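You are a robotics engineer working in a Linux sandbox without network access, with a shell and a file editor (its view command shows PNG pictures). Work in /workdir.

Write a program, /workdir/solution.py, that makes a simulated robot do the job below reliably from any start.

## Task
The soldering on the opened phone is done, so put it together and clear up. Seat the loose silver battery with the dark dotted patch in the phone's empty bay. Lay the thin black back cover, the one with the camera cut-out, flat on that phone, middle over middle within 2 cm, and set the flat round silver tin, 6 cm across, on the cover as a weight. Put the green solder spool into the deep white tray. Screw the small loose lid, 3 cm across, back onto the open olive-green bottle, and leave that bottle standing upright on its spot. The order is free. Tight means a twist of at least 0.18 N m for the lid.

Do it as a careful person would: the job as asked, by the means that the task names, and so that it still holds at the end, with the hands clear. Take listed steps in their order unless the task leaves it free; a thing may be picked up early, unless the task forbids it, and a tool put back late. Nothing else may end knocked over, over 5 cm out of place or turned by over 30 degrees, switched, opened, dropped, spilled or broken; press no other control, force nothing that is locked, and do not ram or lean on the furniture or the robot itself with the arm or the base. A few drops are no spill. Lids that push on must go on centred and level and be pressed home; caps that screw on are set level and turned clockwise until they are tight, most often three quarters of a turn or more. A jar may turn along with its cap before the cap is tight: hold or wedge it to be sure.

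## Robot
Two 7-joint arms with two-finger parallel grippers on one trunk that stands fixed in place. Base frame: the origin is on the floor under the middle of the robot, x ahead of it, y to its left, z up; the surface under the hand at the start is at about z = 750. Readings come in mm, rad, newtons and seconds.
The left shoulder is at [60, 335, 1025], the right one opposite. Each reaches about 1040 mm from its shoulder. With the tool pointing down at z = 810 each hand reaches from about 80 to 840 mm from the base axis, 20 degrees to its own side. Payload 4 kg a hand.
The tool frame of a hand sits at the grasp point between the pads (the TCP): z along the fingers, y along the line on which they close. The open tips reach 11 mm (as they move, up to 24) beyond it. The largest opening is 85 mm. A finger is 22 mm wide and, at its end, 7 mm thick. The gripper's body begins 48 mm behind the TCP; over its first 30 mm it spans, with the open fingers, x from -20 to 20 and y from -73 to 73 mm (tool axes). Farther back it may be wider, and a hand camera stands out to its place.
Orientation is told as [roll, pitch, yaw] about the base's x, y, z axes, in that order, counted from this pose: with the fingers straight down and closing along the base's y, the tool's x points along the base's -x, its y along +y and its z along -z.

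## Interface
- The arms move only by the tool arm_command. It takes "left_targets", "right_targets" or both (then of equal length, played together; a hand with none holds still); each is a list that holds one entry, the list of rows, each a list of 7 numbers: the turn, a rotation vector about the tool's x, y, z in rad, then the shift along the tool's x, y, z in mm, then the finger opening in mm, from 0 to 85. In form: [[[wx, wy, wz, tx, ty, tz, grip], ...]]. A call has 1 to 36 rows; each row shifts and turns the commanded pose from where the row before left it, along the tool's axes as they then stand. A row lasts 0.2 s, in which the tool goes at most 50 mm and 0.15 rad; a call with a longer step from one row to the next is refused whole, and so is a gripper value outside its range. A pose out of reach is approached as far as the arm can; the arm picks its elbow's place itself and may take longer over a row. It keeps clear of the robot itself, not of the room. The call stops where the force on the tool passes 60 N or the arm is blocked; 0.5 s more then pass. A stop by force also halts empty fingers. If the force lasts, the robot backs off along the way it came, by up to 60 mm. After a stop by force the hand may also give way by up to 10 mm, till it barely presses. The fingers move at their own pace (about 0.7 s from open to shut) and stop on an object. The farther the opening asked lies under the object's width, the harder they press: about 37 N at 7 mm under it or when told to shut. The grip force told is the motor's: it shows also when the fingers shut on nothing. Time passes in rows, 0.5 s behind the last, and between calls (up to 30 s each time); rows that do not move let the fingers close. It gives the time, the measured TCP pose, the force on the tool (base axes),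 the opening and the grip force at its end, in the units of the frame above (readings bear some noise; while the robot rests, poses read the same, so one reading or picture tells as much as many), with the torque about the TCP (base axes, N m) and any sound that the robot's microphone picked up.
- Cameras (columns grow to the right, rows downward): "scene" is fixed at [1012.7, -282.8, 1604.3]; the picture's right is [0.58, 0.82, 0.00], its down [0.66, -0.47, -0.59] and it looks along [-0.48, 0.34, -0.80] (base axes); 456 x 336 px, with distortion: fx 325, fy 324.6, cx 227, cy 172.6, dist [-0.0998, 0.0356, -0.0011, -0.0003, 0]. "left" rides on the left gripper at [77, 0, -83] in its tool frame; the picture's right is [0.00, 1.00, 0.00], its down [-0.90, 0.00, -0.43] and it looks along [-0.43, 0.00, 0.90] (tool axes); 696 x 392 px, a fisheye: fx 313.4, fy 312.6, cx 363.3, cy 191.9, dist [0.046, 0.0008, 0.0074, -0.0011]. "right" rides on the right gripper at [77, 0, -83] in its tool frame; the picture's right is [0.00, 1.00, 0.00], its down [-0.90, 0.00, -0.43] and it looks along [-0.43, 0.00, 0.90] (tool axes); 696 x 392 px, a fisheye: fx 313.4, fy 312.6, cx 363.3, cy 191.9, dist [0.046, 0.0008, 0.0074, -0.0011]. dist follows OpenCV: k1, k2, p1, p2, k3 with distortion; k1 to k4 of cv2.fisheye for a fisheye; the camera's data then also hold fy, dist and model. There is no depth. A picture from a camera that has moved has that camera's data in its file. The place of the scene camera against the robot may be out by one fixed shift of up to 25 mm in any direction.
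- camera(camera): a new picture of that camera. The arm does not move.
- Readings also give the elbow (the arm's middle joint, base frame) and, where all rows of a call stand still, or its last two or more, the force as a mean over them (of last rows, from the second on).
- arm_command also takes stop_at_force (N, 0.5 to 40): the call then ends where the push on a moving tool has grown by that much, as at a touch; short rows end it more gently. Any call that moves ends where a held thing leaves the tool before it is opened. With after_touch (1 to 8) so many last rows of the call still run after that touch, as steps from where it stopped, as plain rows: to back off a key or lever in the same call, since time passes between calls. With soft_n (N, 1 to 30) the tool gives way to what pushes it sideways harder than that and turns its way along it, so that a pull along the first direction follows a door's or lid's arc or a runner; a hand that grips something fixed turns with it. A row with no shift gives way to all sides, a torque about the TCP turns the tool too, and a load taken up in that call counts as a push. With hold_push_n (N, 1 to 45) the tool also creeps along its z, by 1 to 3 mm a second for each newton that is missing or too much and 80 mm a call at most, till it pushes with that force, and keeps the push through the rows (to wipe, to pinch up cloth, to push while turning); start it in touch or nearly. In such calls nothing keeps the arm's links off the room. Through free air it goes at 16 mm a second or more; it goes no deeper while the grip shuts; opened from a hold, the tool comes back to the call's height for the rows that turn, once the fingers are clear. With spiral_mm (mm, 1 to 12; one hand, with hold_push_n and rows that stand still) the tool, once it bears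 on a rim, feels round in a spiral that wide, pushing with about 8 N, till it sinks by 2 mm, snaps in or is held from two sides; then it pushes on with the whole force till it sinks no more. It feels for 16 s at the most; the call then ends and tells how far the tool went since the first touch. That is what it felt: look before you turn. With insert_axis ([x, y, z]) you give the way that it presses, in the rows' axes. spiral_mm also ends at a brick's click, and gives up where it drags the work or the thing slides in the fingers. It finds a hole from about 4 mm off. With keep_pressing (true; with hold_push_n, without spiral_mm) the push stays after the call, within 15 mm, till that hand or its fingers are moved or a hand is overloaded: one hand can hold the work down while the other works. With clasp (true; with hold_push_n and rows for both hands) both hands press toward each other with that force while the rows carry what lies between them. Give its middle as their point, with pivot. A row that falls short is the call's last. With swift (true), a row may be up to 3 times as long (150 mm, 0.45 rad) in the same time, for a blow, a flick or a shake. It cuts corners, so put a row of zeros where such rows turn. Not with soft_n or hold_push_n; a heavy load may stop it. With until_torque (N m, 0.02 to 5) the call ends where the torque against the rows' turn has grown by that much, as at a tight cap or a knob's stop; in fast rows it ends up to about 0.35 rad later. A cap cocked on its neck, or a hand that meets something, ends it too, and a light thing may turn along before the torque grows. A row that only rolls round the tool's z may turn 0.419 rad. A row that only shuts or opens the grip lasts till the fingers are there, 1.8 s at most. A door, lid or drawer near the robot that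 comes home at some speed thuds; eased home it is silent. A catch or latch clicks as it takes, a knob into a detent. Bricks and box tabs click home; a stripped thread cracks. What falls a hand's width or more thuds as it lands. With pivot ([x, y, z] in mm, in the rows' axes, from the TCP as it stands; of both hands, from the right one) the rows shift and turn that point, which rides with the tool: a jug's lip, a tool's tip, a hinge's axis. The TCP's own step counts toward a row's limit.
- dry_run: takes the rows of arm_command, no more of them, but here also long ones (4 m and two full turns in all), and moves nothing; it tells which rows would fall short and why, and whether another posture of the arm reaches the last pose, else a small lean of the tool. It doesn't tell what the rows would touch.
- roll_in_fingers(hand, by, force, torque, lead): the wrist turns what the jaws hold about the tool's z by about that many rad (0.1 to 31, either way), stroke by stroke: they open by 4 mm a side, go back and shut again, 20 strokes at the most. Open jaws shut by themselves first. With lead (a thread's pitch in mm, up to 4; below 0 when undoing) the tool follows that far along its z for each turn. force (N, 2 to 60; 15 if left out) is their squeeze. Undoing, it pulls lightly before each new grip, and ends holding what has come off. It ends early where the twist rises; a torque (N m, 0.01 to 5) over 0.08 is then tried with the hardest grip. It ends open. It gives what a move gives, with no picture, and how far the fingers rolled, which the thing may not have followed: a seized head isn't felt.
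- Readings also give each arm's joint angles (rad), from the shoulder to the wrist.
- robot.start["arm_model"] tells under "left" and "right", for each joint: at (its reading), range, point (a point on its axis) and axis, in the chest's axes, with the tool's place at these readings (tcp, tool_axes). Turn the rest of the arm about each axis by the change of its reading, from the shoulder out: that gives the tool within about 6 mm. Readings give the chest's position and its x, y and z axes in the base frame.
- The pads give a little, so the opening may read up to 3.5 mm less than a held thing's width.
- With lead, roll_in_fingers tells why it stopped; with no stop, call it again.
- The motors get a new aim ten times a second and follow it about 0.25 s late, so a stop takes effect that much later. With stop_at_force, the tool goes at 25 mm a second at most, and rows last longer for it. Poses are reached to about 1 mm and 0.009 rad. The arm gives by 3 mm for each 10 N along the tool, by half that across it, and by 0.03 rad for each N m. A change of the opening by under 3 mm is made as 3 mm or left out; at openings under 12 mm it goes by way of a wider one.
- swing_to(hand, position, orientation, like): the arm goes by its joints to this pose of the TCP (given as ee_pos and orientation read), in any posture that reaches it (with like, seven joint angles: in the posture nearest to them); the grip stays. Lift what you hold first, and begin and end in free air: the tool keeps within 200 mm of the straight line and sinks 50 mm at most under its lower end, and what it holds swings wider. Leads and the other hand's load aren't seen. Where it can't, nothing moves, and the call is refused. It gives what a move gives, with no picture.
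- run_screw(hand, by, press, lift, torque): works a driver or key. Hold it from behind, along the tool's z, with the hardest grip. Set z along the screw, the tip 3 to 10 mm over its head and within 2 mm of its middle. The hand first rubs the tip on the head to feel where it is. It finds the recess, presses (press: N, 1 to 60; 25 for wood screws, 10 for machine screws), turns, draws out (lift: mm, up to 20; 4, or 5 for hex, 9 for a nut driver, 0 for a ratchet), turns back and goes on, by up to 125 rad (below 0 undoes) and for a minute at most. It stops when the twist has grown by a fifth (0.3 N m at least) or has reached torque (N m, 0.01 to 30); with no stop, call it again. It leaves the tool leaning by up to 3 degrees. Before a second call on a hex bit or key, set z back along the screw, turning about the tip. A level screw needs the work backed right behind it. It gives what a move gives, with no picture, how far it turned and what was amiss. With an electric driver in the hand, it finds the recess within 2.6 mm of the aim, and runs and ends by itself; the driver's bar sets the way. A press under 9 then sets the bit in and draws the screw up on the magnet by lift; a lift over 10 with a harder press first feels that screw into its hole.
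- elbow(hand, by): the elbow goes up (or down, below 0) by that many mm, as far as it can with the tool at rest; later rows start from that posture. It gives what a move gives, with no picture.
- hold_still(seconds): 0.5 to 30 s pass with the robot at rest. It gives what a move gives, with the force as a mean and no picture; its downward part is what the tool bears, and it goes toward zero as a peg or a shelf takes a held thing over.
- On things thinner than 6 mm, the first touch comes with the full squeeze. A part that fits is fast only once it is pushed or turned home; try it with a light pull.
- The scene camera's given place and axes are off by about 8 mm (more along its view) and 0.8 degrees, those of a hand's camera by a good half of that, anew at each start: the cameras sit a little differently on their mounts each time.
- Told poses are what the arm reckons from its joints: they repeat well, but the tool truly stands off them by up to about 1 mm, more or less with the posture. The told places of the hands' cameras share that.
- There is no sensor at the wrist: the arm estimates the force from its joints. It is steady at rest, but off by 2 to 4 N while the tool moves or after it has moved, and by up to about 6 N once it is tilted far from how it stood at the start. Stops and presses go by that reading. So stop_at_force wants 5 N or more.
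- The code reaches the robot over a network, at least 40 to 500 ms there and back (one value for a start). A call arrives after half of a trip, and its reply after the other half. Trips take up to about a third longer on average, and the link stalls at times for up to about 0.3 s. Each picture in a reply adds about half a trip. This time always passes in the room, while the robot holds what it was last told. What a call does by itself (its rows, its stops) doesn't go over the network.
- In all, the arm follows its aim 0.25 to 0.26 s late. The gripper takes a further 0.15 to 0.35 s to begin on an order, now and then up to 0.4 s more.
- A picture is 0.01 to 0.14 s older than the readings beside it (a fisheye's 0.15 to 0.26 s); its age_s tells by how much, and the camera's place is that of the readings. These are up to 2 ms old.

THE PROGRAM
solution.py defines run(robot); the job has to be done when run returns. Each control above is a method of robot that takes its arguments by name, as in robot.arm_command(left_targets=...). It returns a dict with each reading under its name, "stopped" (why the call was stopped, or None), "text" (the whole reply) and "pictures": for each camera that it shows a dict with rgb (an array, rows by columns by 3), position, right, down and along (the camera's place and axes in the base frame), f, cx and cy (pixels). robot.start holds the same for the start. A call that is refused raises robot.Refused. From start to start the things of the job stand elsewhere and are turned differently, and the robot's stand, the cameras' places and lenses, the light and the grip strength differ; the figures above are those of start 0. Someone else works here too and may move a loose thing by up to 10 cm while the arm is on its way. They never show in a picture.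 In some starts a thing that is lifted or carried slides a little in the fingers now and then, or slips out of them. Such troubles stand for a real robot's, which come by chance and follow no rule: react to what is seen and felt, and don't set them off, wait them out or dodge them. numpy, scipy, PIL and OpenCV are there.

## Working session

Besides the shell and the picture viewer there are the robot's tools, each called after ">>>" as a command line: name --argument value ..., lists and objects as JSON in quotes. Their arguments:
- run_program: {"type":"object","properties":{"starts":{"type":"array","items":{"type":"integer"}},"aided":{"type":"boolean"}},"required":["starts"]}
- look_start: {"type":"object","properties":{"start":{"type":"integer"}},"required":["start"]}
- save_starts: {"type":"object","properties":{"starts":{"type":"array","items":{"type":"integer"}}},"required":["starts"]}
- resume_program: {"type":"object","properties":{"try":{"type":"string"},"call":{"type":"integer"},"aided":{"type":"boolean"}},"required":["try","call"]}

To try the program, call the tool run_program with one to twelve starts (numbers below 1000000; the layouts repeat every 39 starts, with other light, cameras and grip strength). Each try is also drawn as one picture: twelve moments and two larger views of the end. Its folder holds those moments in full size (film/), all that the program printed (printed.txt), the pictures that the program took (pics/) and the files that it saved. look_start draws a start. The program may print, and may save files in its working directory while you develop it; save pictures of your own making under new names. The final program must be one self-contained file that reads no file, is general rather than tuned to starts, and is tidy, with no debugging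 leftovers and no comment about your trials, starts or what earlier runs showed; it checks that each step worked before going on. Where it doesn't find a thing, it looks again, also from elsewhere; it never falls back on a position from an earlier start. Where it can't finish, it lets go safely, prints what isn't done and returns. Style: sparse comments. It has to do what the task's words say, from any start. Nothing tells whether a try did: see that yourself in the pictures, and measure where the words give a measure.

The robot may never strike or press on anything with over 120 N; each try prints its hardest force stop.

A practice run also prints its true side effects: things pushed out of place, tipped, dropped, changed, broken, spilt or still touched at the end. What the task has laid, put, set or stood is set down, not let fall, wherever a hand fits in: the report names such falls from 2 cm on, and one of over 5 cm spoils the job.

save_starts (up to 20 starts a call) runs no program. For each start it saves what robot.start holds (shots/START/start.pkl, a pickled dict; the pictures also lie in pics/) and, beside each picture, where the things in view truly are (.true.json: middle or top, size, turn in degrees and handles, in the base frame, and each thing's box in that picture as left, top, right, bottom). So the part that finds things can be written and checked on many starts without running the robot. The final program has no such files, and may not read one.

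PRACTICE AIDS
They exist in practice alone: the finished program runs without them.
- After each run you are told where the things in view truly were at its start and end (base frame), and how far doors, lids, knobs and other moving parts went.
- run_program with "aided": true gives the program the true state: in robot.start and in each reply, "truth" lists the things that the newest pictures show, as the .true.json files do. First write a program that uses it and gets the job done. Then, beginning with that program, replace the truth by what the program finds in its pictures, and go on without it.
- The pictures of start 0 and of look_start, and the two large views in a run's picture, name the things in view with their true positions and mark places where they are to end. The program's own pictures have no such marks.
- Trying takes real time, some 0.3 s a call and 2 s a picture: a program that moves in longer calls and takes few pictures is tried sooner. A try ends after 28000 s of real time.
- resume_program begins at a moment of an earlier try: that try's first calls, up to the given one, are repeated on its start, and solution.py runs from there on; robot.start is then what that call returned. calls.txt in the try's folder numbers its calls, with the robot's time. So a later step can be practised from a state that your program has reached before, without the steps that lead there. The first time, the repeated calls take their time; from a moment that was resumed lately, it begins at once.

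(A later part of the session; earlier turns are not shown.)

```bash
cd /workdir && cat mk.sh && wc -l src/*.py && cat src/a_head.py src/b_view.py
```

```text
cd /workdir/src; cat a_head.py b_view.py c_find.py d_arm.py e_job.py > ../final.py; if [ "$1" = final ]; then cp ../final.py ../solution.py; else cat ../final.py dev.py > ../solution.py; fi; python -c "compile(open('/workdir/solution.py').read(),'s','exec')"; wc -l ../final.py
   66 src/a_head.py
  112 src/b_view.py
  260 src/c_find.py
  120 src/d_arm.py
   50 src/dev.py
  748 src/e_job.py
    4 src/exp.py
   17 src/stage.py
   28 src/x_collect.py
   15 src/x_lid.py
 1420 total
import collections
import contextlib
import copy
import itertools

import cv2
import numpy as np
from scipy.ndimage import gaussian_filter1d, map_coordinates
from scipy.optimize import least_squares, minimize
from scipy.spatial.transform import Rotation

TABLE = 750.0
SHOULDER = {"left": np.array([60.0, 335.0, 1025.0]), "right": np.array([60.0, -335.0, 1025.0])}
WRIST = 309.5
CAMERA = np.array([77.0, 0.0, -83.0])
LEVEL = np.diag([-1.0, 1.0, -1.0])
UP = np.array([0.0, 0.0, 1.0])
STILL = [0.0] * 6
rad = np.radians


class Trouble(Exception):
    """A step did not go as planned."""


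class Missing(Trouble):
    """A thing was not found anywhere."""


def wrap(angle):
    return (angle + np.pi) % (2 * np.pi) - np.pi


def unit(angle):
    return np.array([np.cos(angle), np.sin(angle)])


def at(xy, z):
    return np.array([xy[0], xy[1], z], float)


def apart(a, b):
    return float(np.hypot(a[0] - b[0], a[1] - b[1]))


def bearing(point, hand="left"):
    return float(np.arctan2(point[1] - SHOULDER[hand][1], point[0] - SHOULDER[hand][0]))


def tipped(lean):
    """The turn by a rotation vector that lies level."""
    return Rotation.from_rotvec(at(lean, 0)).as_matrix()


def frame(heading, tilt, roll=0.0):
    """Tool axes whose camera side faces `heading` and whose fingers point that way by `tilt`."""
    x = at(unit(heading) * np.cos(tilt), np.sin(tilt))
    z = at(unit(heading) * np.sin(tilt), -np.cos(tilt))
    return tipped(unit(heading) * roll) @ np.column_stack([x, np.cross(z, x), z])


def tip_depth(gap, tilt=0.0):
    """How far the lowest corner of a finger lies under the TCP."""
    reach = np.interp(gap, [0, 15, 32, 50, 65, 75, 85], [24.1, 24.3, 23.5, 20.8, 17.7, 14.5, 11.0])
    return float(reach * np.cos(tilt) + 11 * np.sin(abs(tilt)))


class View:
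    """A hand camera's picture; `mount` corrects its given pose (mrad, then mm, in its own axes)."""

    def __init__(self, picture, gap, mount=(0.0,) * 6, white=(1.0, 1.0, 1.0)):
        self.picture, self.gap = picture, gap
        self.focal = np.array([picture["f"], picture["fy"]])
        self.middle = np.array([picture["cx"], picture["cy"]])
        given = np.array([picture["right"], picture["down"], picture["along"]], float).T
        turn, shift = Rotation.from_rotvec(np.array(mount[:3]) / 1000).as_matrix(), np.array(mount[3:])
        self.axes = given @ turn
        self.position = np.array(picture["position"], float) + given @ shift
        self.image = np.asarray(picture["rgb"], np.float32) / np.float32(white)
        self.soft = cv2.GaussianBlur(self.image, (0, 0), 0.7)
        self.clear = self.free_pixels(turn, shift)

    def bend(self, angle):
        k, square = self.picture["dist"], angle * angle
        return 1 + square * (k[0] + square * (k[1] + square * (k[2] + square * k[3])))

    def lens(self, local):
        off = np.hypot(local[..., 0], local[..., 1]) + 1e-9
        angle = np.minimum(np.arctan2(off, local[..., 2]), 1.4)
        return local[..., :2] * (angle * self.bend(angle) / off)[..., None] * self.focal + self.middle

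    def pixels(self, points):
        return self.lens((np.asarray(points, float) - self.position) @ self.axes)

    def rays(self, pixels):
        """Unit directions in the camera's own axes."""
        flat = (pixels - self.middle) / self.focal
        angle = bent = np.linalg.norm(flat, axis=-1) + 1e-9
        for _ in range(8):
            angle = bent / self.bend(angle)
        return np.concatenate([flat * (np.sin(angle) / bent)[..., None], np.cos(angle)[..., None]], -1)

    def free_pixels(self, turn, shift):
        """Pixels that show neither the fingers nor the dark edge of the lens."""
        clear = np.zeros(self.image.shape[:2], np.uint8)
        cv2.circle(clear, tuple(int(v) for v in self.middle), 335, 1, -1)
        clear[:3], clear[-3:] = 0, 0
        half, tip = self.gap / 2, tip_depth(self.gap)
        pad = [(half - 1.5, tip + 2), (half + 10, tip + 2), (half - 1.5, tip - 42), (half + 22, tip - 42)]
        link = [(half + 2, tip - 42), (half + 26, tip - 42), (10, -54), (72, -54)]
        to_camera = np.array([[0, 1, 0], [-0.903, 0, -0.43], [-0.43, 0, 0.903]])
        for side, (outline, depth) in itertools.product((-1, 1), ((pad, 14), (link, 21))):
            corners = np.array([(x, side * y, z) for y, z in outline for x in (-depth, depth)])
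            local = ((corners - CAMERA) @ to_camera.T - shift) @ turn
            cv2.fillConvexPoly(clear, cv2.convexHull(self.lens(local).astype(np.int32)), 0)
        return clear

    def levelled(self, thing):
        """This view in a world that is turned so that the leaning thing lies level."""
        view, back, centre = copy.copy(self), tipped(thing.lean).T, at(thing.xy, thing.z)
        view.position, view.axes = centre + back @ (self.position - centre), back @ self.axes
        return view

    def hide(self, points):
        """Leave out the pixels that a held thing with these corners covers."""
        cv2.fillConvexPoly(self.clear, cv2.convexHull(self.pixels(points).astype(np.int32)), 0)

    def sample(self, points, blur=False):
        """Colours at a grid of points, and where these are in view."""
        uv = self.pixels(points).astype(np.float32)
        colours = cv2.remap(self.soft if blur else self.image, uv, None, cv2.INTER_LINEAR, borderMode=cv2.BORDER_REPLICATE)
        return colours, cv2.remap(self.clear, uv, None, cv2.INTER_NEAREST) > 0

    def shows(self, centre, radius):
        """The share of a level square that is in view."""
        return self.sample(grid(centre, (radius, radius), radius / 4, centre[2]))[1].mean()


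def grid(centre, half, step, z, yaw=0.0):
    """Level grid of points; rows run along `yaw`, columns to the left of it."""
    along, across = (np.arange(-round(h / step), round(h / step) + 1) * step for h in half)
    xy = np.asarray(centre[:2]) + along[:, None, None] * unit(yaw) + across[None, :, None] * unit(yaw + np.pi / 2)
    return np.dstack([xy, np.full(xy.shape[:2], z)])


def calibrate(views):
    """The mount error under which the rays to matched features meet best."""
    sift, features = cv2.SIFT_create(1500, contrastThreshold=0.02), []
    points = grid((600, 60), (330, 400), 1.0, TABLE + 6)
    for view in views:
        colours, seen = view.sample(points)
        grey = colours.mean(axis=2)
        grey = np.clip(grey * 200 / np.percentile(grey[seen], 90), 0, 255).astype(np.uint8)
        near = seen & (np.linalg.norm(points - view.position, axis=2) < 460)
        keys, marks = sift.detectAndCompute(grey, cv2.erode(near.astype(np.uint8), np.ones((15, 15))))
        if len(keys) > 10:
            places = points[0, 0] + np.array([(k.pt[1] - 0.25, k.pt[0] - 0.25, 0) for k in keys])
            features.append((view, places, marks, view.rays(view.pixels(places))))
    pairs = []
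    for a, b in itertools.combinations(features, 2):
        good = [(m.queryIdx, m.trainIdx) for m, n in cv2.BFMatcher().knnMatch(a[2], b[2], k=2)
                if m.distance < 0.75 * n.distance and apart(a[1][m.queryIdx], b[1][m.trainIdx]) < 35]
        if len(good) >= 8:
            first, second = np.array(good).T
            pairs.append((a[0], a[3][first], b[0], b[3][second]))

    def misses(mount):
        turn, out = Rotation.from_rotvec(mount[:3] / 1000).as_matrix(), [mount / [8, 8, 8, 4, 4, 4]]
        for a, rays_a, b, rays_b in pairs:
            rays_a, rays_b = rays_a @ (a.axes @ turn).T, rays_b @ (b.axes @ turn).T
            base = b.position - a.position + (b.axes - a.axes) @ mount[3:]
            scale = np.sqrt((np.cross(base, rays_a) ** 2).sum(1) + (np.cross(base, rays_b) ** 2).sum(1))
            out.append(np.cross(rays_a, rays_b) @ base / scale * a.focal[0] / 0.4)
        return np.concatenate(out)

    mount = least_squares(misses, np.zeros(6), loss="soft_l1").x
    return least_squares(misses, mount, loss="cauchy").x
```

```bash
cd /workdir && cat src/c_find.py
```

```text
def line(start, end):
    """Edge elements: u, v and the direction of the normal."""
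    count = max(2, round(apart(start, end) / 2.5))
    normal = np.arctan2(end[1] - start[1], end[0] - start[0]) + np.pi / 2
    return np.column_stack([np.linspace(start, end, count), np.full(count, normal)])


def box(back, front, right, left, corner=2.0):
    return np.vstack([line((back + corner, v), (front - corner, v)) for v in (right, left)]
                     + [line((u, right + corner), (u, left - corner)) for u in (back, front)])


def ring(radius, u=0.0, v=0.0, count=40):
    angles = np.linspace(0, 2 * np.pi, count, endpoint=False)
    return np.column_stack([u + radius * np.cos(angles), v + radius * np.sin(angles), angles])


def patch(back, front, right, left):
    return np.array(list(itertools.product(np.linspace(back, front, 9), np.linspace(right, left, 9))))


def band(inner, outer):
    return np.vstack([ring(radius, count=20)[:, :2] for radius in np.linspace(inner, outer, 4)])


def light(colours):
    return np.median(colours.mean(axis=1))


def tint(colours):
    return np.median(np.ptp(colours, axis=1) / (colours.max(axis=1) + 0.05))


def mottle(colours):
    return np.subtract(*np.percentile(colours.mean(axis=1), [90, 10])) / (light(colours) + 0.1)


def ramp(value, bad, good):
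    return float(np.clip((value - bad) / (good - bad), 0, 1))


def like_battery(look):
    body, dots = look(patch(6, 38, -25, 25)), look(patch(-34, -6, -22, 21))
    return [ramp(light(body), 0.25, 0.42), ramp(tint(body), 0.3, 0.18), ramp(light(dots) / light(body), 0.97, 0.8)]


def like_phone(look):
    bay, board = look(patch(8, 55, -25, 25)), look(patch(-72, -32, -30, 30))
    plate, beside = look(patch(67, 74, -26, -14)), look(patch(66, 76, 14, 30))
    return [ramp(tint(bay), 0.35, 0.2), ramp(tint(board), 0.45, 0.3), ramp(mottle(board), 0.12, 0.3),
            ramp(light(plate) / light(beside), 0.95, 1.15)]


def like_cover(look):
    body = look(patch(-25, 55, -30, 30))
    label = look(patch(64, 70, -22, 20))
    return [ramp(light(body), 0.62, 0.45), ramp(tint(body), 0.35, 0.22), ramp(light(label) / light(body), 0.95, 1.12)]


def like_lid(look):
    top, rim, around = look(band(2, 10)), look(band(11.5, 13.5)), look(band(20, 24))
    change = np.median(np.linalg.norm(around - np.median(top, axis=0), axis=1))
    return [ramp(tint(top), 0.3, 0.18), ramp(tint(rim), 0.3, 0.2), ramp(mottle(top), 1.1, 0.75),
            ramp(light(rim) / light(top), 0.6, 0.78), ramp(light(top), 0.2, 0.3), ramp(change, 0.05, 0.15)]


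def like_tin(look):
    top = look(band(3, 22))
    return [ramp(light(top), 0.35, 0.55), ramp(tint(top), 0.2, 0.12), ramp(mottle(top), 0.35, 0.2)]


def like_spool(look):
    hub, top, rim = look(band(1, 5)), look(band(12, 21)), look(band(23, 25))
    green = np.percentile((rim[:, 1] - np.maximum(rim[:, 0], rim[:, 2])) / (rim[:, 1] + 0.1), 75)
    return [ramp(light(hub) / light(top), 0.85, 0.6), ramp(green, 0.0, 0.05), ramp(tint(top), 0.55, 0.4)]


def olive(colours):
    red, green, blue = colours.T
    return np.mean((green > 1.3 * blue) & (green > 0.95 * red) & (green < 1.4 * red))


def like_bottle(look):
    return [ramp(olive(look(band(19, 24), 30)), 0.1, 0.3), ramp(light(look(band(1, 8))), 0.4, 0.26)]


def like_capped(look):
    top = look(band(2, 12))
    return [ramp(olive(look(band(19, 24), 30)), 0.05, 0.2), ramp(light(top), 0.15, 0.25), ramp(olive(top), 0.4, 0.2)]


def like_tray(look):
    floor = look(patch(-80, 80, -38, 38))
    bare = np.mean(floor.mean(axis=1) > 0.7 * light(floor))
    return [ramp(light(floor), 0.45, 0.62), ramp(tint(floor), 0.22, 0.13), ramp(bare, 0.55, 0.7)]


Shape = collections.namedtuple("Shape", "name top height radius period enough looks edges")
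Find = collections.namedtuple("Find", "xy yaw z score lean", defaults=[1.0, np.zeros(2)])
BATTERY = Shape("battery", TABLE + 6, 4, 55, 2 * np.pi, 0.8, like_battery,
                np.vstack([box(-44.5, 44.5, -32.5, 32.5), box(-37.6, -2, -26.2, 24)]))
PHONE = Shape("phone", TABLE + 9, 7, 88, 2 * np.pi, 0.8, like_phone,
              np.vstack([box(-79.4, 79.3, -36, 36, 8), box(65, 76, -28.3, -11.6, 1), line((-72.6, -28), (-72.6, -12))]))
LENSES = np.array([[-55.0, -19.0]])
COVER = Shape("cover", TABLE + 15.5, 2.5, 88, 2 * np.pi, 0.7, like_cover,
              np.vstack([box(-80.5, 80.5, -37, 37, 8), ring(14.5, *LENSES[0]), box(62, 72, -27, 23)]))
LID = Shape("lid", TABLE + 12.5, 10.5, 16, 0, 0.76, like_lid, ring(15.8))
TIN = Shape("tin", TABLE + 14, 14, 30, 0, 0.68, like_tin, np.vstack([ring(27), ring(30)]))
SPOOL = Shape("spool", TABLE + 28, 26, 25, 0, 0.65, like_spool, np.vstack([ring(7.5), ring(25)]))
BOTTLE = Shape("bottle", TABLE + 83, 83, 26, 0, 0.6, like_bottle, ring(13))
CAPPED = Shape("bottle", TABLE + 86.5, 86.5, 26, 0, 0.6, like_capped, ring(15.8))
TRAY = Shape("tray", TABLE + 32, 32, 120, np.pi, 0.76, like_tray, box(-104, 104, -59, 59, 10))


def spread(local, xy, yaw):
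    return np.asarray(xy[:2]) + local[:, :1] * unit(yaw) + local[:, 1:2] * unit(yaw + np.pi / 2)


def raised(xy, z):
    return np.concatenate([xy, np.full(xy.shape[:-1] + (1,), z)], -1)


def merit(view, points):
    """Pixels a square millimetre: the weight of a view at these points."""
    away = view.position - points
    return view.focal[0] ** 2 * np.maximum(away[..., 2], 0) / np.linalg.norm(away, axis=-1) ** 3


def edge_field(views, points, step):
    """Edge strength and doubled edge direction on a grid, merged over the views."""
    total, weights = np.zeros(points.shape[:2] + (2,), np.float32), np.full(points.shape[:2], 1e-3, np.float32)
    for view in views:
        colours, seen = view.sample(points, blur=True)
        tone = cv2.GaussianBlur(np.sqrt(colours + 0.02), (0, 0), 0.6)
        du, dv = (cv2.Sobel(tone, -1, *order, scale=1 / (8 * step)) for order in ((0, 1), (1, 0)))
        uu, vv, uv = (du * du).sum(2), (dv * dv).sum(2), (du * dv).sum(2)
        weight = cv2.erode(seen.astype(np.uint8), np.ones((3, 3))) * merit(view, points) ** 2
        total += np.dstack([uu - vv, 2 * uv]) * (weight / (uu + vv + 0.01 ** 2))[..., None]
        weights += weight
    return total / weights[..., None], weights


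def untidiness(views, radius):
    """A function of places on the far table: from 0 to 1, how much shows within `radius` of them."""
    points = grid((720, 100), (310, 310), 2, TABLE + 1)
    field, weights = edge_field(views, points, 2)
    busy = np.where(weights > 0.01, np.linalg.norm(field, axis=2) ** 2, 1).astype(np.float32)
    disc = cv2.getStructuringElement(cv2.MORPH_ELLIPSE, (radius, radius)).astype(np.float32)
    busy = cv2.filter2D(busy, -1, disc / disc.sum())
    return lambda places: map_coordinates(busy, (places - points[0, 0])[:, :2].T / 2, order=1, cval=1.0)


def candidates(shape, views, centre, half, z, count):
    """Poses at which the shape's edges lie best on those in the pictures."""
    step = 1.5 if shape.radius < 40 else 2.0
    reach = int(np.linalg.norm(shape.edges[:, :2], axis=1).max() / step) + 2
    points = grid(centre, np.add(half, reach * step), step, z)
    field = cv2.GaussianBlur(edge_field(views, points, step)[0], (0, 0), 0.7)
    best = turns = 0
    for yaw in np.arange(0, shape.period or 0.01, 2.2 * step / shape.radius):
        rows, columns = (np.round(spread(shape.edges, (0, 0), yaw) / step).astype(int) + reach).T
        mask = np.zeros((2 * reach + 1, 2 * reach + 1, 2), np.float32)
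        np.add.at(mask, (rows, columns), unit(2 * (shape.edges[:, 2] + yaw)).T)
        match = cv2.matchTemplate(field, mask, cv2.TM_CCORR)
        best, turns = np.maximum(match, best), np.where(match > best, yaw, turns)
    peaks = np.argwhere(best >= cv2.dilate(best, np.ones((9, 9))))
    peaks = sorted(map(tuple, peaks), key=lambda peak: -best[peak])[:count]
    return [(points[row + reach, column + reach, :2], float(turns[row, column])) for row, column in peaks]


def fit(shape, views, xy, yaw, z, window=4.0):
    """Shift the shape a little onto the strongest edges next to it; a round one may swell, another turn."""
    offsets = np.arange(-window - 3, window + 3.01, 0.25)
    turn, swell = 1 / shape.radius if shape.period else 0, 0.0
    for span in (window, 1.0):
        places, normals = spread(shape.edges, xy, yaw), unit(shape.edges[:, 2] + yaw).T
        points = raised(places[:, None] + (offsets[:, None] + swell) * normals[:, None], z)
        votes = np.zeros(points.shape[:2])
        for view in views:
            colours, seen = view.sample(points, blur=True)
            tone = gaussian_filter1d(np.sqrt(colours + 0.02), 2, axis=1, order=1)
            slope = np.linalg.norm(tone, axis=2) * 4
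            weight = seen.all(axis=1) * merit(view, points[:, 0]) ** 2
            votes += weight[:, None] * (slope / (slope.max(axis=1, keepdims=True) + 0.01)) ** 2
        lever = places - xy
        third = turn * (lever[:, 0] * normals[:, 1] - lever[:, 1] * normals[:, 0]) if turn else np.full(len(lever), 0.3)
        effect, steps = np.column_stack([normals, third]), np.linspace(-span, span, 11)
        moves = np.array(sorted(itertools.product(steps, repeat=3), key=np.linalg.norm))
        index = np.clip((moves @ effect.T - offsets[0]) / 0.25, 0, len(offsets) - 1.001)
        low, each = index.astype(int), np.arange(len(places))
        move = moves[(votes[each, low] * (low + 1 - index) + votes[each, low + 1] * (index - low)).sum(1).argmax()]
        xy, yaw, swell = xy + move[:2], yaw + move[2] * turn, 0.0 if turn else 0.3 * move[2]
    return xy, wrap(yaw)


def rating(shape, views, xy, yaw, z):
    """From 0 to 1: how well edges and colours bear the shape out at this pose."""
    half = np.abs(shape.edges[:, :2]).max(axis=0) + 5
    field, weights = edge_field(views, grid(xy, half, 1.0, z, yaw), 1.0)
    support = []
    for offset in (-1, 0, 1):
        cells = tuple(np.round(shape.edges[:, :2] + offset * unit(shape.edges[:, 2]).T + np.round(half)).astype(int).T)
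        support.append((field[cells] * unit(2 * shape.edges[:, 2]).T).sum(1))
    shown = weights[cells] > 0.01
    if shown.mean() < 0.3:
        return 0.0
    verdicts = []
    for view in views:
        def look(local, drop=0.0):
            colours, seen = view.sample(raised(spread(local, xy, yaw), z - drop)[None])
            return colours[seen] if seen.mean() > 0.3 else np.full((1, 3), np.nan)
        marks = [mark for mark in shape.looks(look) if np.isfinite(mark)]
        if marks:
            verdicts.append((min(marks), merit(view, at(xy, z)) ** 2 + 1e-6))
    looks = np.average([v for v, _ in verdicts], weights=[w for _, w in verdicts]) if verdicts else 0.0
    return float(np.max(support, axis=0)[shown].mean() * ramp(shown.mean(), 0.0, 0.6) * looks)


def best_views(views, point, radius):
    return sorted(views, key=lambda view: -merit(view, point) * view.shows(point, radius))[:3]


def locate(shape, views, centre=(690, 60), half=(420, 400), z=None):
    """The level pose within a rectangle that the pictures bear out best."""
    z, finds = z or shape.top, []
    for xy, yaw in candidates(shape, views, centre, half, z, 12):
        useful = best_views(views, at(xy, z), shape.radius)
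        xy, yaw = fit(shape, useful, xy, yaw, z)
        finds.append(Find(xy, yaw, z, rating(shape, useful, xy, yaw, z)))
    return max(finds, key=lambda find: find.score)


def settle(shape, views, find):
    """Fit height and lean as well, for a thing that may have come to lie on others."""
    views, normals = best_views(views, at(find.xy, find.z), shape.radius), unit(shape.edges[:, 2]).T
    turn = 1 / shape.radius if shape.period else 0

    def moved(step):
        return Find(find.xy + step[:2], find.yaw + step[2] * turn, find.z + step[3], 0, step[4:] * turn)

    def dullness(step, widths):
        pose = moved(step)
        total = max(TABLE + shape.height - 2 - pose.z, 0.0)
        rings = [spread(shape.edges[:, :2] + width * normals, pose.xy, pose.yaw) for width in np.r_[widths, -widths]]
        for view in views:
            colours, seen = view.levelled(pose).sample(raised(np.array(rings), pose.z), blur=True)
            change = np.linalg.norm(np.subtract(*np.split(np.sqrt(colours + 0.02), 2)), axis=2)
            total -= np.mean(np.where(seen.all(axis=0), np.tanh(change / 0.2), 0.3))
        return total

    step = np.zeros(6)
    for widths, size in (((1, 2, 3), 5), ((0.6, 1.2, 2), 3), ((0.5, 1), 1.5)):
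        start = step + size * np.vstack([np.zeros(6), np.eye(6)])
        step = minimize(dullness, step, (np.array(widths),), "Nelder-Mead",
                        options={"initial_simplex": start, "xatol": 0.1, "fatol": 1e-3}).x
    step[4:] *= np.linalg.norm(step[4:]) * turn > 0.04
    pose = moved(step)
    return pose._replace(score=rating(shape, [view.levelled(pose) for view in views], *pose[:3]))
```

```bash
cd /workdir && cat src/d_arm.py
```

```text
class Arm:
    """One arm, moved by TCP position and the angles heading, tilt and roll."""

    def __init__(self, robot, hand, readings):
        self.robot, self.hand, self.readings = robot, hand, readings
        self.grip = min(85.0, self.gap)
        self.aim, self.axes = self.measured()

    def read(self, name):
        return self.readings[f"{self.hand}_{name}"]

    def measured(self):
        return self.pos, Rotation.from_euler("xyz", self.read("orientation")).as_matrix() @ LEVEL

    @property
    def pos(self):
        return np.array(self.read("ee_pos"), float)

    @property
    def gap(self):
        return float(self.read("finger_gap"))

    @property
    def tilt(self):
        return float(np.arctan2(self.axes[2, 0], -self.axes[2, 2]))

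    @property
    def heading(self):
        """Counted on the branch that the last joint is on, so that no turn crosses its stop."""
        spin = self.read("joint angles")[6] * (1 if self.hand == "right" else -1)
        rough = bearing(self.pos, self.hand) + spin
        return rough + wrap(np.arctan2(self.axes[0, 1], -self.axes[1, 1]) - rough)

    @property
    def twisted(self):
        """Whether the elbow has swung far out or the wrist has flipped."""
        joints = self.read("joint angles")
        return abs(joints[2]) > 1.6 or abs(joints[4]) > 1.8

    def spans(self, width):
        """Whether the fingers stand as on a thing of that width."""
        return -2.5 < self.gap - width < 3.5

    def call(self, control, **arguments):
        """Rows count from the commanded pose, which gives way to the measured one after a stop or a miss."""
        self.readings.update(getattr(self.robot, control)(**arguments))
        pos, axes = self.measured()
        if self.readings["stopped"] or np.linalg.norm(pos - self.aim) > 4 or np.abs(axes - self.axes).max() > 0.025:
            self.aim, self.axes = pos, axes
        return self.readings["stopped"]

    def send(self, rows, **options):
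        for first in range(0, len(rows), 36):
            part = [[float(v) for v in row] + [float(self.grip)] for row in rows[first:first + 36]]
            for row in part:
                self.aim = self.aim + self.axes @ row[3:6]
                self.axes = self.axes @ Rotation.from_rotvec(row[:3]).as_matrix()
            stopped = self.call("arm_command", **{f"{self.hand}_targets": [part]}, **options)
            if stopped:
                return stopped
        return None

    def poses(self, points, step, heading=None, tilt=None, roll=0.0):
        """Positions and angles through `points`, the turn spread evenly over the whole way."""
        way = np.array([self.aim, *points], float)
        start, ahead = np.array([self.heading, self.tilt, -np.arcsin(self.axes[2, 1])]), bearing(way[-1], self.hand)
        heading = start[0] if heading is None else ahead + wrap(heading - ahead)
        turn = [heading, start[1] if tilt is None else tilt, roll] - start
        legs = np.linalg.norm(np.diff(way, axis=0), axis=1) + 1e-6
        marks = np.r_[0, np.cumsum(legs)] / legs.sum()
        for leg, begin, end in zip(legs, marks, marks[1:]):
            count = int(np.ceil(max(leg / step, np.linalg.norm(turn) * (end - begin) / 0.125)))
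            for share in np.linspace(begin, end, count + 1)[1:]:
                yield np.array([np.interp(share, marks, column) for column in way.T]), start + turn * share

    def rows(self, points, step, *goal):
        rows, here, axes = [], self.aim, self.axes
        for there, angles in self.poses(points, step, *goal):
            turned = frame(*angles)
            rows.append([*Rotation.from_matrix(axes.T @ turned).as_rotvec(), *(axes.T @ (there - here))])
            here, axes = there, turned
        return rows

    def go(self, *points, angles=(), grip=None, step=45.0, pause=False, **options):
        if grip is not None:
            self.grip = grip
        stopped = self.send(self.rows(points, step, *angles) + [STILL] * (2 if pause else 0), **options)
        if stopped or np.linalg.norm(self.pos - points[-1]) > 25:
            raise Trouble(f"the {self.hand} arm did not get there ({stopped or 'out of reach'})")

    def swing(self, point, heading, tilt, roll=0.0, like=None):
        """Go there by the joints, ending with the elbow straight above the arm."""
        side, ahead = 1 if self.hand == "right" else -1, bearing(point, self.hand)
        spin = wrap(heading - ahead)
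        like = like or [side * ahead, 0.5, 0.0, 1.7, 0.0, 1.04 - tilt * np.cos(spin), side * spin]
        turn = Rotation.from_matrix(frame(heading, tilt, roll) @ LEVEL).as_euler("xyz")
        stopped = self.call("swing_to", hand=self.hand, position=[float(v) for v in point],
                            orientation=[float(v) for v in turn], like=[float(v) for v in like])
        if stopped:
            raise Trouble(f"the {self.hand} arm did not get there ({stopped})")

    def set_grip(self, grip):
        self.grip = grip
        self.send([STILL])

    def touch(self, xy, level, angles=()):
        """Sink gently to a touch that is expected with the TCP at `level`; gives the height of the touch."""
        first = None
        for _ in range(3):
            rows = self.rows([at(xy, min(level + 5, self.pos[2]))], 4.0, *angles)
            rows += [[0, 0, 0, *(self.axes.T @ UP * -1.5)]] * 13
            if not self.send(rows, stop_at_force=6):
                level = self.pos[2] - 6
                continue
            if self.pos[2] < level + 3 or (first and abs(self.pos[2] - first) < 2):
                return self.pos[2]
            first = self.pos[2]
            self.go(self.pos + 4 * UP, angles=angles)
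        raise Trouble("no firm touch was felt")
```

```bash
cd /workdir && sed -n 1,330p src/e_job.py
```

```text
# Finger openings; the tips' best and greatest height over the ground; least tilt; the load's lift and step a row.
Grasp = collections.namedtuple("Grasp", "width wide shut spare limit tilt lift pace", defaults=[30])
Hold = collections.namedtuple("Hold", "shape yaw tilt depth ahead")
Miss = collections.namedtuple("Miss", "thing heading doubt")
GRASPS = {"battery": Grasp(65, 75, 56, -0.4, 6, 0, 46), "cover": Grasp(74, 84, 70, 0.2, 6, 0, 44),
          "lid": Grasp(31.5, 48, 0, 2, 10, 0, 48), "tin": Grasp(60, 78, 45, 1.5, 7, 20, 52),
          "spool": Grasp(50, 68, 35, 3, 13, 20, 64), "bottle": Grasp(51.5, 85, 30, 27, 27, 50, 38, 14)}
# The point looked at, heading, tilt and distance.
SURVEY = [((510, 220), -140, 15, 290), ((450, -10), -45, 3, 280), ((760, -120), -35, 32, 330),
          ((850, 80), -15, 42, 330), ((790, 280), 0, 30, 330), ((540, 140), 65, 22, 290)]
HIGH = TABLE + 145
BAY = 18.7
# Half the turn of a stroke on the lid; within it the left hand stays clear of the right one's camera.
SWEEP = rad(46)


def viewpoint(xy, heading, tilt, distance):
    axes = frame(heading, tilt)
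    return at(xy, TABLE) - axes @ (np.array([-0.33, 0, 0.944]) * distance + CAMERA)


def overreach(point, heading, tilt):
    """How awkward a pose is for the left arm; over 100 it is at or past the arm's limits."""
    stretch = np.linalg.norm(point - frame(heading, tilt)[:, 2] * WRIST - SHOULDER["left"])
    spin = np.degrees(abs(wrap(heading - bearing(point))))
    return 5 * max(stretch - 700, 310 - stretch, 0) + 10 * max(spin - 152, 0)


def hand_balls(point, heading, tilt, gap):
    """Centres and radii of balls that wrap the hand."""
    balls = [(0, 0, -90, 52), (0, 0, -135, 50), (81, 0, -93, 20)]
    for side in (-1, 1):
        balls += [(0, side * (gap / 2 + 3), 6, 12), (0, side * (gap / 2 + 8), -22, 17), (0, side * 50, -58, 24)]
    balls = np.array(balls)
    return point + balls[:, :3] @ frame(heading, tilt).T, balls[:, 3]


def workable(xy):
    """Whether both hands reach a bottle there well."""
    reach = np.linalg.norm(xy[..., :2] - SHOULDER["left"][:2], axis=-1)
    return (reach > 470) & (reach < 680) & (xy[..., 1] > 140) & (xy[..., 1] < 300)


def blank(views, shape, find):
    for view in views:
        view.hide(raised(find.xy + ring(shape.radius + 4)[:, :2], find.z))


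def aligned(thing, xy, yaw, shift, turn):
    return apart(thing.xy, xy) < shift and abs(wrap(thing.yaw - yaw)) < turn


class Job:
    def __init__(self, robot):
        self.robot = robot
        readings = dict(robot.start)
        self.left, self.right = Arm(robot, "left", readings), Arm(robot, "right", readings)
        self.mount, self.white = np.zeros(6), np.ones(3)
        self.shots, self.overview = [], []
        self.known, self.homes, self.misses = {}, {}, collections.defaultdict(list)
        self.hold = self.rim = None
        self.bottle, self.turned, self.lid_misfits = BOTTLE, 0.0, False

    # Looking

    def snap(self, keep=False):
        shot = self.robot.camera(camera="left")["pictures"]["left"], self.left.gap
        if keep:
            self.shots.append(shot)
        return View(*shot, self.mount, self.white)

    def recalibrate(self):
        self.mount = calibrate([View(*shot) for shot in self.shots])
        return [View(*shot, self.mount, self.white) for shot in self.shots]

    def survey(self, offset=0.0):
        views = []
        for xy, heading, tilt, distance in SURVEY:
            heading, tilt = rad(heading + offset), rad(tilt)
            self.fly(viewpoint(xy, heading, tilt, distance), heading, tilt, 85)
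            views.append(self.snap(keep=not self.overview))
        return views

    def prepare(self):
        self.right.go(self.right.pos + [0, 60, 20], grip=30)
        self.park_right()
        xy, heading, tilt, distance = SURVEY[0]
        self.left.swing(viewpoint(xy, rad(heading), rad(tilt), distance) + 60 * UP, rad(heading), rad(tilt))
        table = [view.sample(grid((860, 120), (90, 200), 5, TABLE)) for view in self.survey()]
        self.white = np.median(np.concatenate([colours[seen] for colours, seen in table]), axis=0)
        self.overview = self.recalibrate()
        for shape in (BOTTLE, TRAY, SPOOL, PHONE, BATTERY, COVER, TIN, LID):
            self.note(shape, locate(shape, self.overview))
        if "lid" in self.known and self.lookalike(self.known["lid"]):
            del self.known["lid"]

    def note(self, shape, find, strictness=1.0):
        """Keep and give a find that is good enough."""
        if find.score < strictness * shape.enough:
            return None
        self.known[shape.name] = find
        return find

    def confirm(self, shape, view, expected, half=14):
        """The thing's pose if the view shows it close to the expected one."""
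        find = locate(shape, [view.levelled(expected)], expected.xy, (half, half), expected.z)
        return self.note(shape, find._replace(lean=expected.lean), 0.85)

    def look_round(self, xy):
        views = []
        for side in (-1, 1):
            heading, point = bearing(xy) - 0.5 * side, xy + 65 * side * unit(bearing(xy) + np.pi / 2)
            tilt = min(rad(np.arange(5, 65, 5)),
                       key=lambda t: overreach(viewpoint(point, heading, t, 280), heading, t) + 20 * abs(t - 0.35))
            self.fly(viewpoint(point, heading, tilt, 280), heading, tilt, 85)
            views.append(self.snap())
        return views

    def where(self, shape):
        """The thing's last known pose; if there is none, it is looked for anew."""
        return self.known.get(shape.name) or self.search(shape)

    def lookalike(self, lid):
        """Whether a find for the lid is the cover's camera ring, or something that was there before the lid got lost."""
        cover, home = self.known.get("cover"), self.homes.get("lid")
        if cover and apart(lid.xy, spread(LENSES, cover.xy, cover.yaw)[0]) < 14:
            return True
        earlier = locate(LID._replace(looks=lambda look: [1.0]), self.overview, lid.xy, (4, 4), lid.z)
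        return home and apart(lid.xy, home.xy) > 30 and earlier.score > 0.6 * lid.score

    def best_find(self, shape, views, area):
        if shape.name in ("phone", "tray", "bottle"):
            return locate(shape, views, *area)
        for _ in range(4):
            finds = [locate(shape, views, *area, z=TABLE + shape.height + rise) for rise in (1, 9, 17)]
            find = max((settle(shape, views, find) for find in finds), key=lambda find: find.score)
            if shape is not LID or not self.lookalike(find):
                return find
            blank(views, shape, find)
        return find._replace(score=0.0)

    def search(self, shape, near=None):
        """Look for a thing that may lie anywhere, also on others: first round `near`, then all over.

        Places that have twice been cause for doubt count only in the last look."""
        forms = (BOTTLE, CAPPED) if shape is self.bottle and "lid" in self.homes else (shape,)
        doubts = [miss.thing for miss in self.misses[shape.name] if miss.doubt]
        decoys = [a for a, b in itertools.combinations(doubts, 2) if apart(a.xy, b.xy) < 20]
        self.known.pop(shape.name, None)
        for offset in (20, -20) if near is None else (0, 20, -20):
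            views, area = (self.survey(offset), ()) if offset else (self.look_round(near), (near, (170, 170)))
            for decoy in decoys if offset >= 0 else []:
                blank(views, shape, decoy)
            find, form = max(((self.best_find(form, views, area), form) for form in forms), key=lambda pair: pair[0].score)
            if not self.note(form, find, 0.92 if offset else 1.0):
                continue
            if form is not shape:
                self.bottle = form
                raise Trouble(f"the bottle turns out to be {'open' if form is BOTTLE else 'capped'}")
            return find
        raise Missing(f"the {shape.name} was not found")

    def visit(self, shape, pose_for, gap, keep=False):
        """Bring the open hand over the thing, following it if it has been moved."""
        thing = self.where(shape)
        for _ in range(4):
            (point, heading, tilt), seen = pose_for(thing), None
            with contextlib.suppress(Trouble, self.robot.Refused):
                self.fly(point - 70 * frame(heading, tilt)[:, 2], heading, tilt, gap)
                seen = self.confirm(shape, self.snap(keep), thing)
            turn = wrap(seen.yaw - thing.yaw) if seen and shape.period else 0.0
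            if seen and abs(turn) < 0.2:
                return seen, wrap(heading + turn), tilt
            if not seen:
                self.misses[shape.name].append(Miss(thing, heading, True))
            thing = seen or self.search(shape, thing.xy)
        raise Trouble(f"the {shape.name} could not be made out from close by")

    # Choosing poses and ways

    def posts(self, but):
        """Upright cylinders (x, y, radius, top) that the hand has to keep off."""
        posts = [(0, 0, 0, 0)]
        if "bottle" in self.known and but.name != "bottle":
            posts += [(*self.known["bottle"].xy, 26, TABLE + 66), (*self.known["bottle"].xy, 16, TABLE + 88)]
        if "tray" in self.known:
            tray = self.known["tray"]
            posts += [(*xy, 3, tray.z) for xy in spread(TRAY.edges[::3], tray.xy, tray.yaw)]
        return np.array(posts)

    def strain(self, shape, point, heading, tilt, bottom=np.inf):
        """The cost of a pose: reach, and nearness of the hand and of a load with its underside at `bottom`."""
        posts = self.posts(shape)
        centres, radii = hand_balls(point, heading, tilt, GRASPS[shape.name].wide)
        level = np.maximum(np.linalg.norm(centres[:, None, :2] - posts[:, :2], axis=2) - posts[:, 2], 0)
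        room = (np.hypot(level, np.maximum(centres[:, 2:] - posts[:, 3], 0)) - radii[:, None]).min()
        for x, y, radius, _ in posts[posts[:, 3] > bottom - min(shape.height, 25)]:
            room = min(room, apart(point, (x, y)) - radius - shape.radius - 8)
        return overreach(point, heading, tilt) + 8 * max(14 - room, 0)

    def clutter(self, shape, xy, headings):
        """For each heading, how unlike the free ground the places of the fingers look."""
        wide = GRASPS[shape.name].wide
        around = band(wide / 2 + 2, wide / 2 + 24)
        points = raised(around + xy, TABLE + 4)
        odd = np.ones(len(points))
        for view in best_views(self.overview, at(xy, TABLE), wide)[:2]:
            colours, seen = view.sample(points[None])
            change = np.sqrt(colours[0]) - np.median(np.sqrt(colours[0]), axis=0)
            odd = np.minimum(odd, np.where(seen[0], 0.5 * abs(change.mean(axis=1)) + 2 * np.ptp(change, axis=1), 1))
        weights = np.sin(np.arctan2(around[:, 1], around[:, 0]) - np.array(headings)[:, None]) ** 10
        return 300 * (weights @ odd) / weights.sum(axis=1)

    def misses_at(self, shape, xy):
        """The headings with which the thing was missed about there."""
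        return [miss.heading for miss in self.misses[shape.name] if apart(miss.thing.xy, xy) < 20]

    def free_heading(self, shape, point, tilt, picking=False):
        """Cost and heading of the best way to face a round thing."""
        headings = bearing(point) + rad(np.arange(-130, 131, 10))
        costs = np.array([self.strain(shape, point, h, tilt) + 12 * abs(h - bearing(point)) for h in headings])
        if picking:
            costs += self.clutter(shape, point[:2], headings)
            for heading in self.misses_at(shape, point):
                costs += 80 * np.cos(headings - heading) ** 8
        return costs.min(), headings[costs.argmin()]

    def grasp_pose(self, shape, thing, goal):
        """The pose for taking the thing that also allows setting it down at `goal`."""
        grasp, options = GRASPS[shape.name], []
        for tilt in rad(np.arange(grasp.tilt, 71, 4)):
            rise = grasp.spare + tip_depth(grasp.width, tilt) - shape.height
            here, there = at(thing.xy, thing.z + rise), at(goal.xy, goal.z + rise)
            if shape.period:
                for heading, signed in itertools.product((thing.yaw, thing.yaw + np.pi), (tilt, -tilt)):
                    end = heading + goal.yaw - thing.yaw
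                    cost = self.strain(shape, here, heading, signed) + self.strain(shape, there, end, signed)
                    turn = abs(wrap(heading - bearing(here)) - wrap(end - bearing(there)))
                    options.append((cost + 3 * turn + 300 * tilt, here, heading, signed))
            else:
                cost, heading = self.free_heading(shape, here, tilt, picking=True)
                options.append((cost + self.free_heading(shape, there, tilt)[0] + 100 * tilt, here, heading, tilt))
        return min(options, key=lambda option: option[0])[1:]

    def heading_for(self, goal):
        """The heading with which to set the load down at `goal`."""
        if self.hold.shape.period:
            return goal.yaw - self.hold.yaw
        return self.free_heading(self.hold.shape, at(goal.xy, goal.z + self.hold.depth), self.hold.tilt)[1]

    def route(self, goal, heading, bottom):
        """Points to carry the load through: straight, round the bottle or over it; the bottle keeps to bare table."""
        arm, shape = self.left, self.hold.shape
        routes = [[goal], [at(arm.pos, goal[2] + 60), goal + 60 * UP, goal]]
        if "bottle" in self.known:
            for radius, angle in itertools.product((110, 150), rad(np.arange(0, 360, 15))):
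                via = self.known["bottle"].xy + radius * unit(angle)
                if via[0] < max(arm.pos[0], goal[0]):
                    routes.append([at(via, goal[2]), goal])
        untidy = untidiness(self.overview, 45) if shape is self.bottle else lambda places: 0 * places[:, 0]

        def cost(points):
            poses = list(arm.poses(points, 20, heading))
            worst = max(self.strain(shape, point, *angles[:2], bottom + point[2] - goal[2]) for point, angles in poses)
            length = np.linalg.norm(np.diff([arm.pos, *points], axis=0), axis=1).sum()
            return worst + length * (0.3 + 3 * untidy(np.array([point for point, _ in poses])).mean())

        return min(routes, key=cost)

    # Moving

    def park_right(self):
        self.right.swing([730, -190, 1240], rad(12), rad(62))

    def fly(self, point, heading, tilt, gap):
        """Take the empty left hand to a pose, above everything on the table."""
        arm = self.left
        if apart(arm.pos, point) > 30 or abs(wrap(heading - arm.heading)) + abs(tilt - arm.tilt) > 0.3:
            if arm.pos[2] < HIGH - 10:
                arm.go(at(arm.pos, HIGH))
            above = at(point, max(point[2], HIGH))
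            if not arm.twisted:
                with contextlib.suppress(Trouble):
                    arm.go(above, angles=(heading, tilt), grip=gap)
            if arm.twisted or np.linalg.norm(arm.pos - above) > 10:
                with contextlib.suppress(Trouble):
                    arm.go(at(arm.pos, max(arm.pos[2], HIGH + 40)))
                arm.swing(above + 40 * UP, heading, tilt)
        arm.go(point, angles=(heading, tilt), grip=gap, pause=True)

    def holding(self):
        return self.hold is not None and self.left.spans(GRASPS[self.hold.shape.name].width)

    def check_hold(self):
        if not self.holding():
            raise Trouble(f"the {self.hold.shape.name} is not in the fingers")

    def close_in(self, arm, point, angles):
        """Bring open fingers round the bottle in short, watched steps: it tips easily."""
        top = self.known["bottle"]
        for back in (46, 23, 0):
            seen = self.confirm(self.bottle, self.snap(), top)
            if not seen or apart(seen.xy, top.xy) > 7:
                raise Trouble("the bottle has been moved")
            arm.go(point - back * frame(*angles)[:, 2], angles=angles, step=5, stop_at_force=8)

    def grip(self, shape, thing, tilt, top, ahead=0.0):
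        """Shut the fingers on a thing whose top is at `top` between them and whose middle lies `ahead` of them."""
        self.left.set_grip(GRASPS[shape.name].shut)
        self.hold = Hold(shape, thing.yaw - self.left.heading, tilt, self.left.pos[2] - top, ahead)
        if self.holding():
            self.homes.setdefault(shape.name, thing)
            self.misses[shape.name].clear()
        return self.holding()

    def feel_over(self, shape, thing, heading):
        """A flat thing's pose with its height felt: pictures give that only roughly."""
        top = self.probe(thing.xy, thing.z + 2, heading)
        self.draw_back(GRASPS[shape.name].wide)
        return thing._replace(z=top - 11 * np.linalg.norm(thing.lean))

    def pick(self, shape, goal):
        """Take a thing that is to go to `goal`; for a low one the fingers first feel for the ground.

        A flat thing is tried in turn at its middle and at its higher end, and with the hand rolled either way."""
        arm, grasp, slack = self.left, GRASPS[shape.name], 2.5
        thing, heading, tilt = self.visit(shape, lambda seen: self.grasp_pose(shape, seen, goal), grasp.wide)
        missed = len(self.misses_at(shape, thing.xy)) if shape.period else 0
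```

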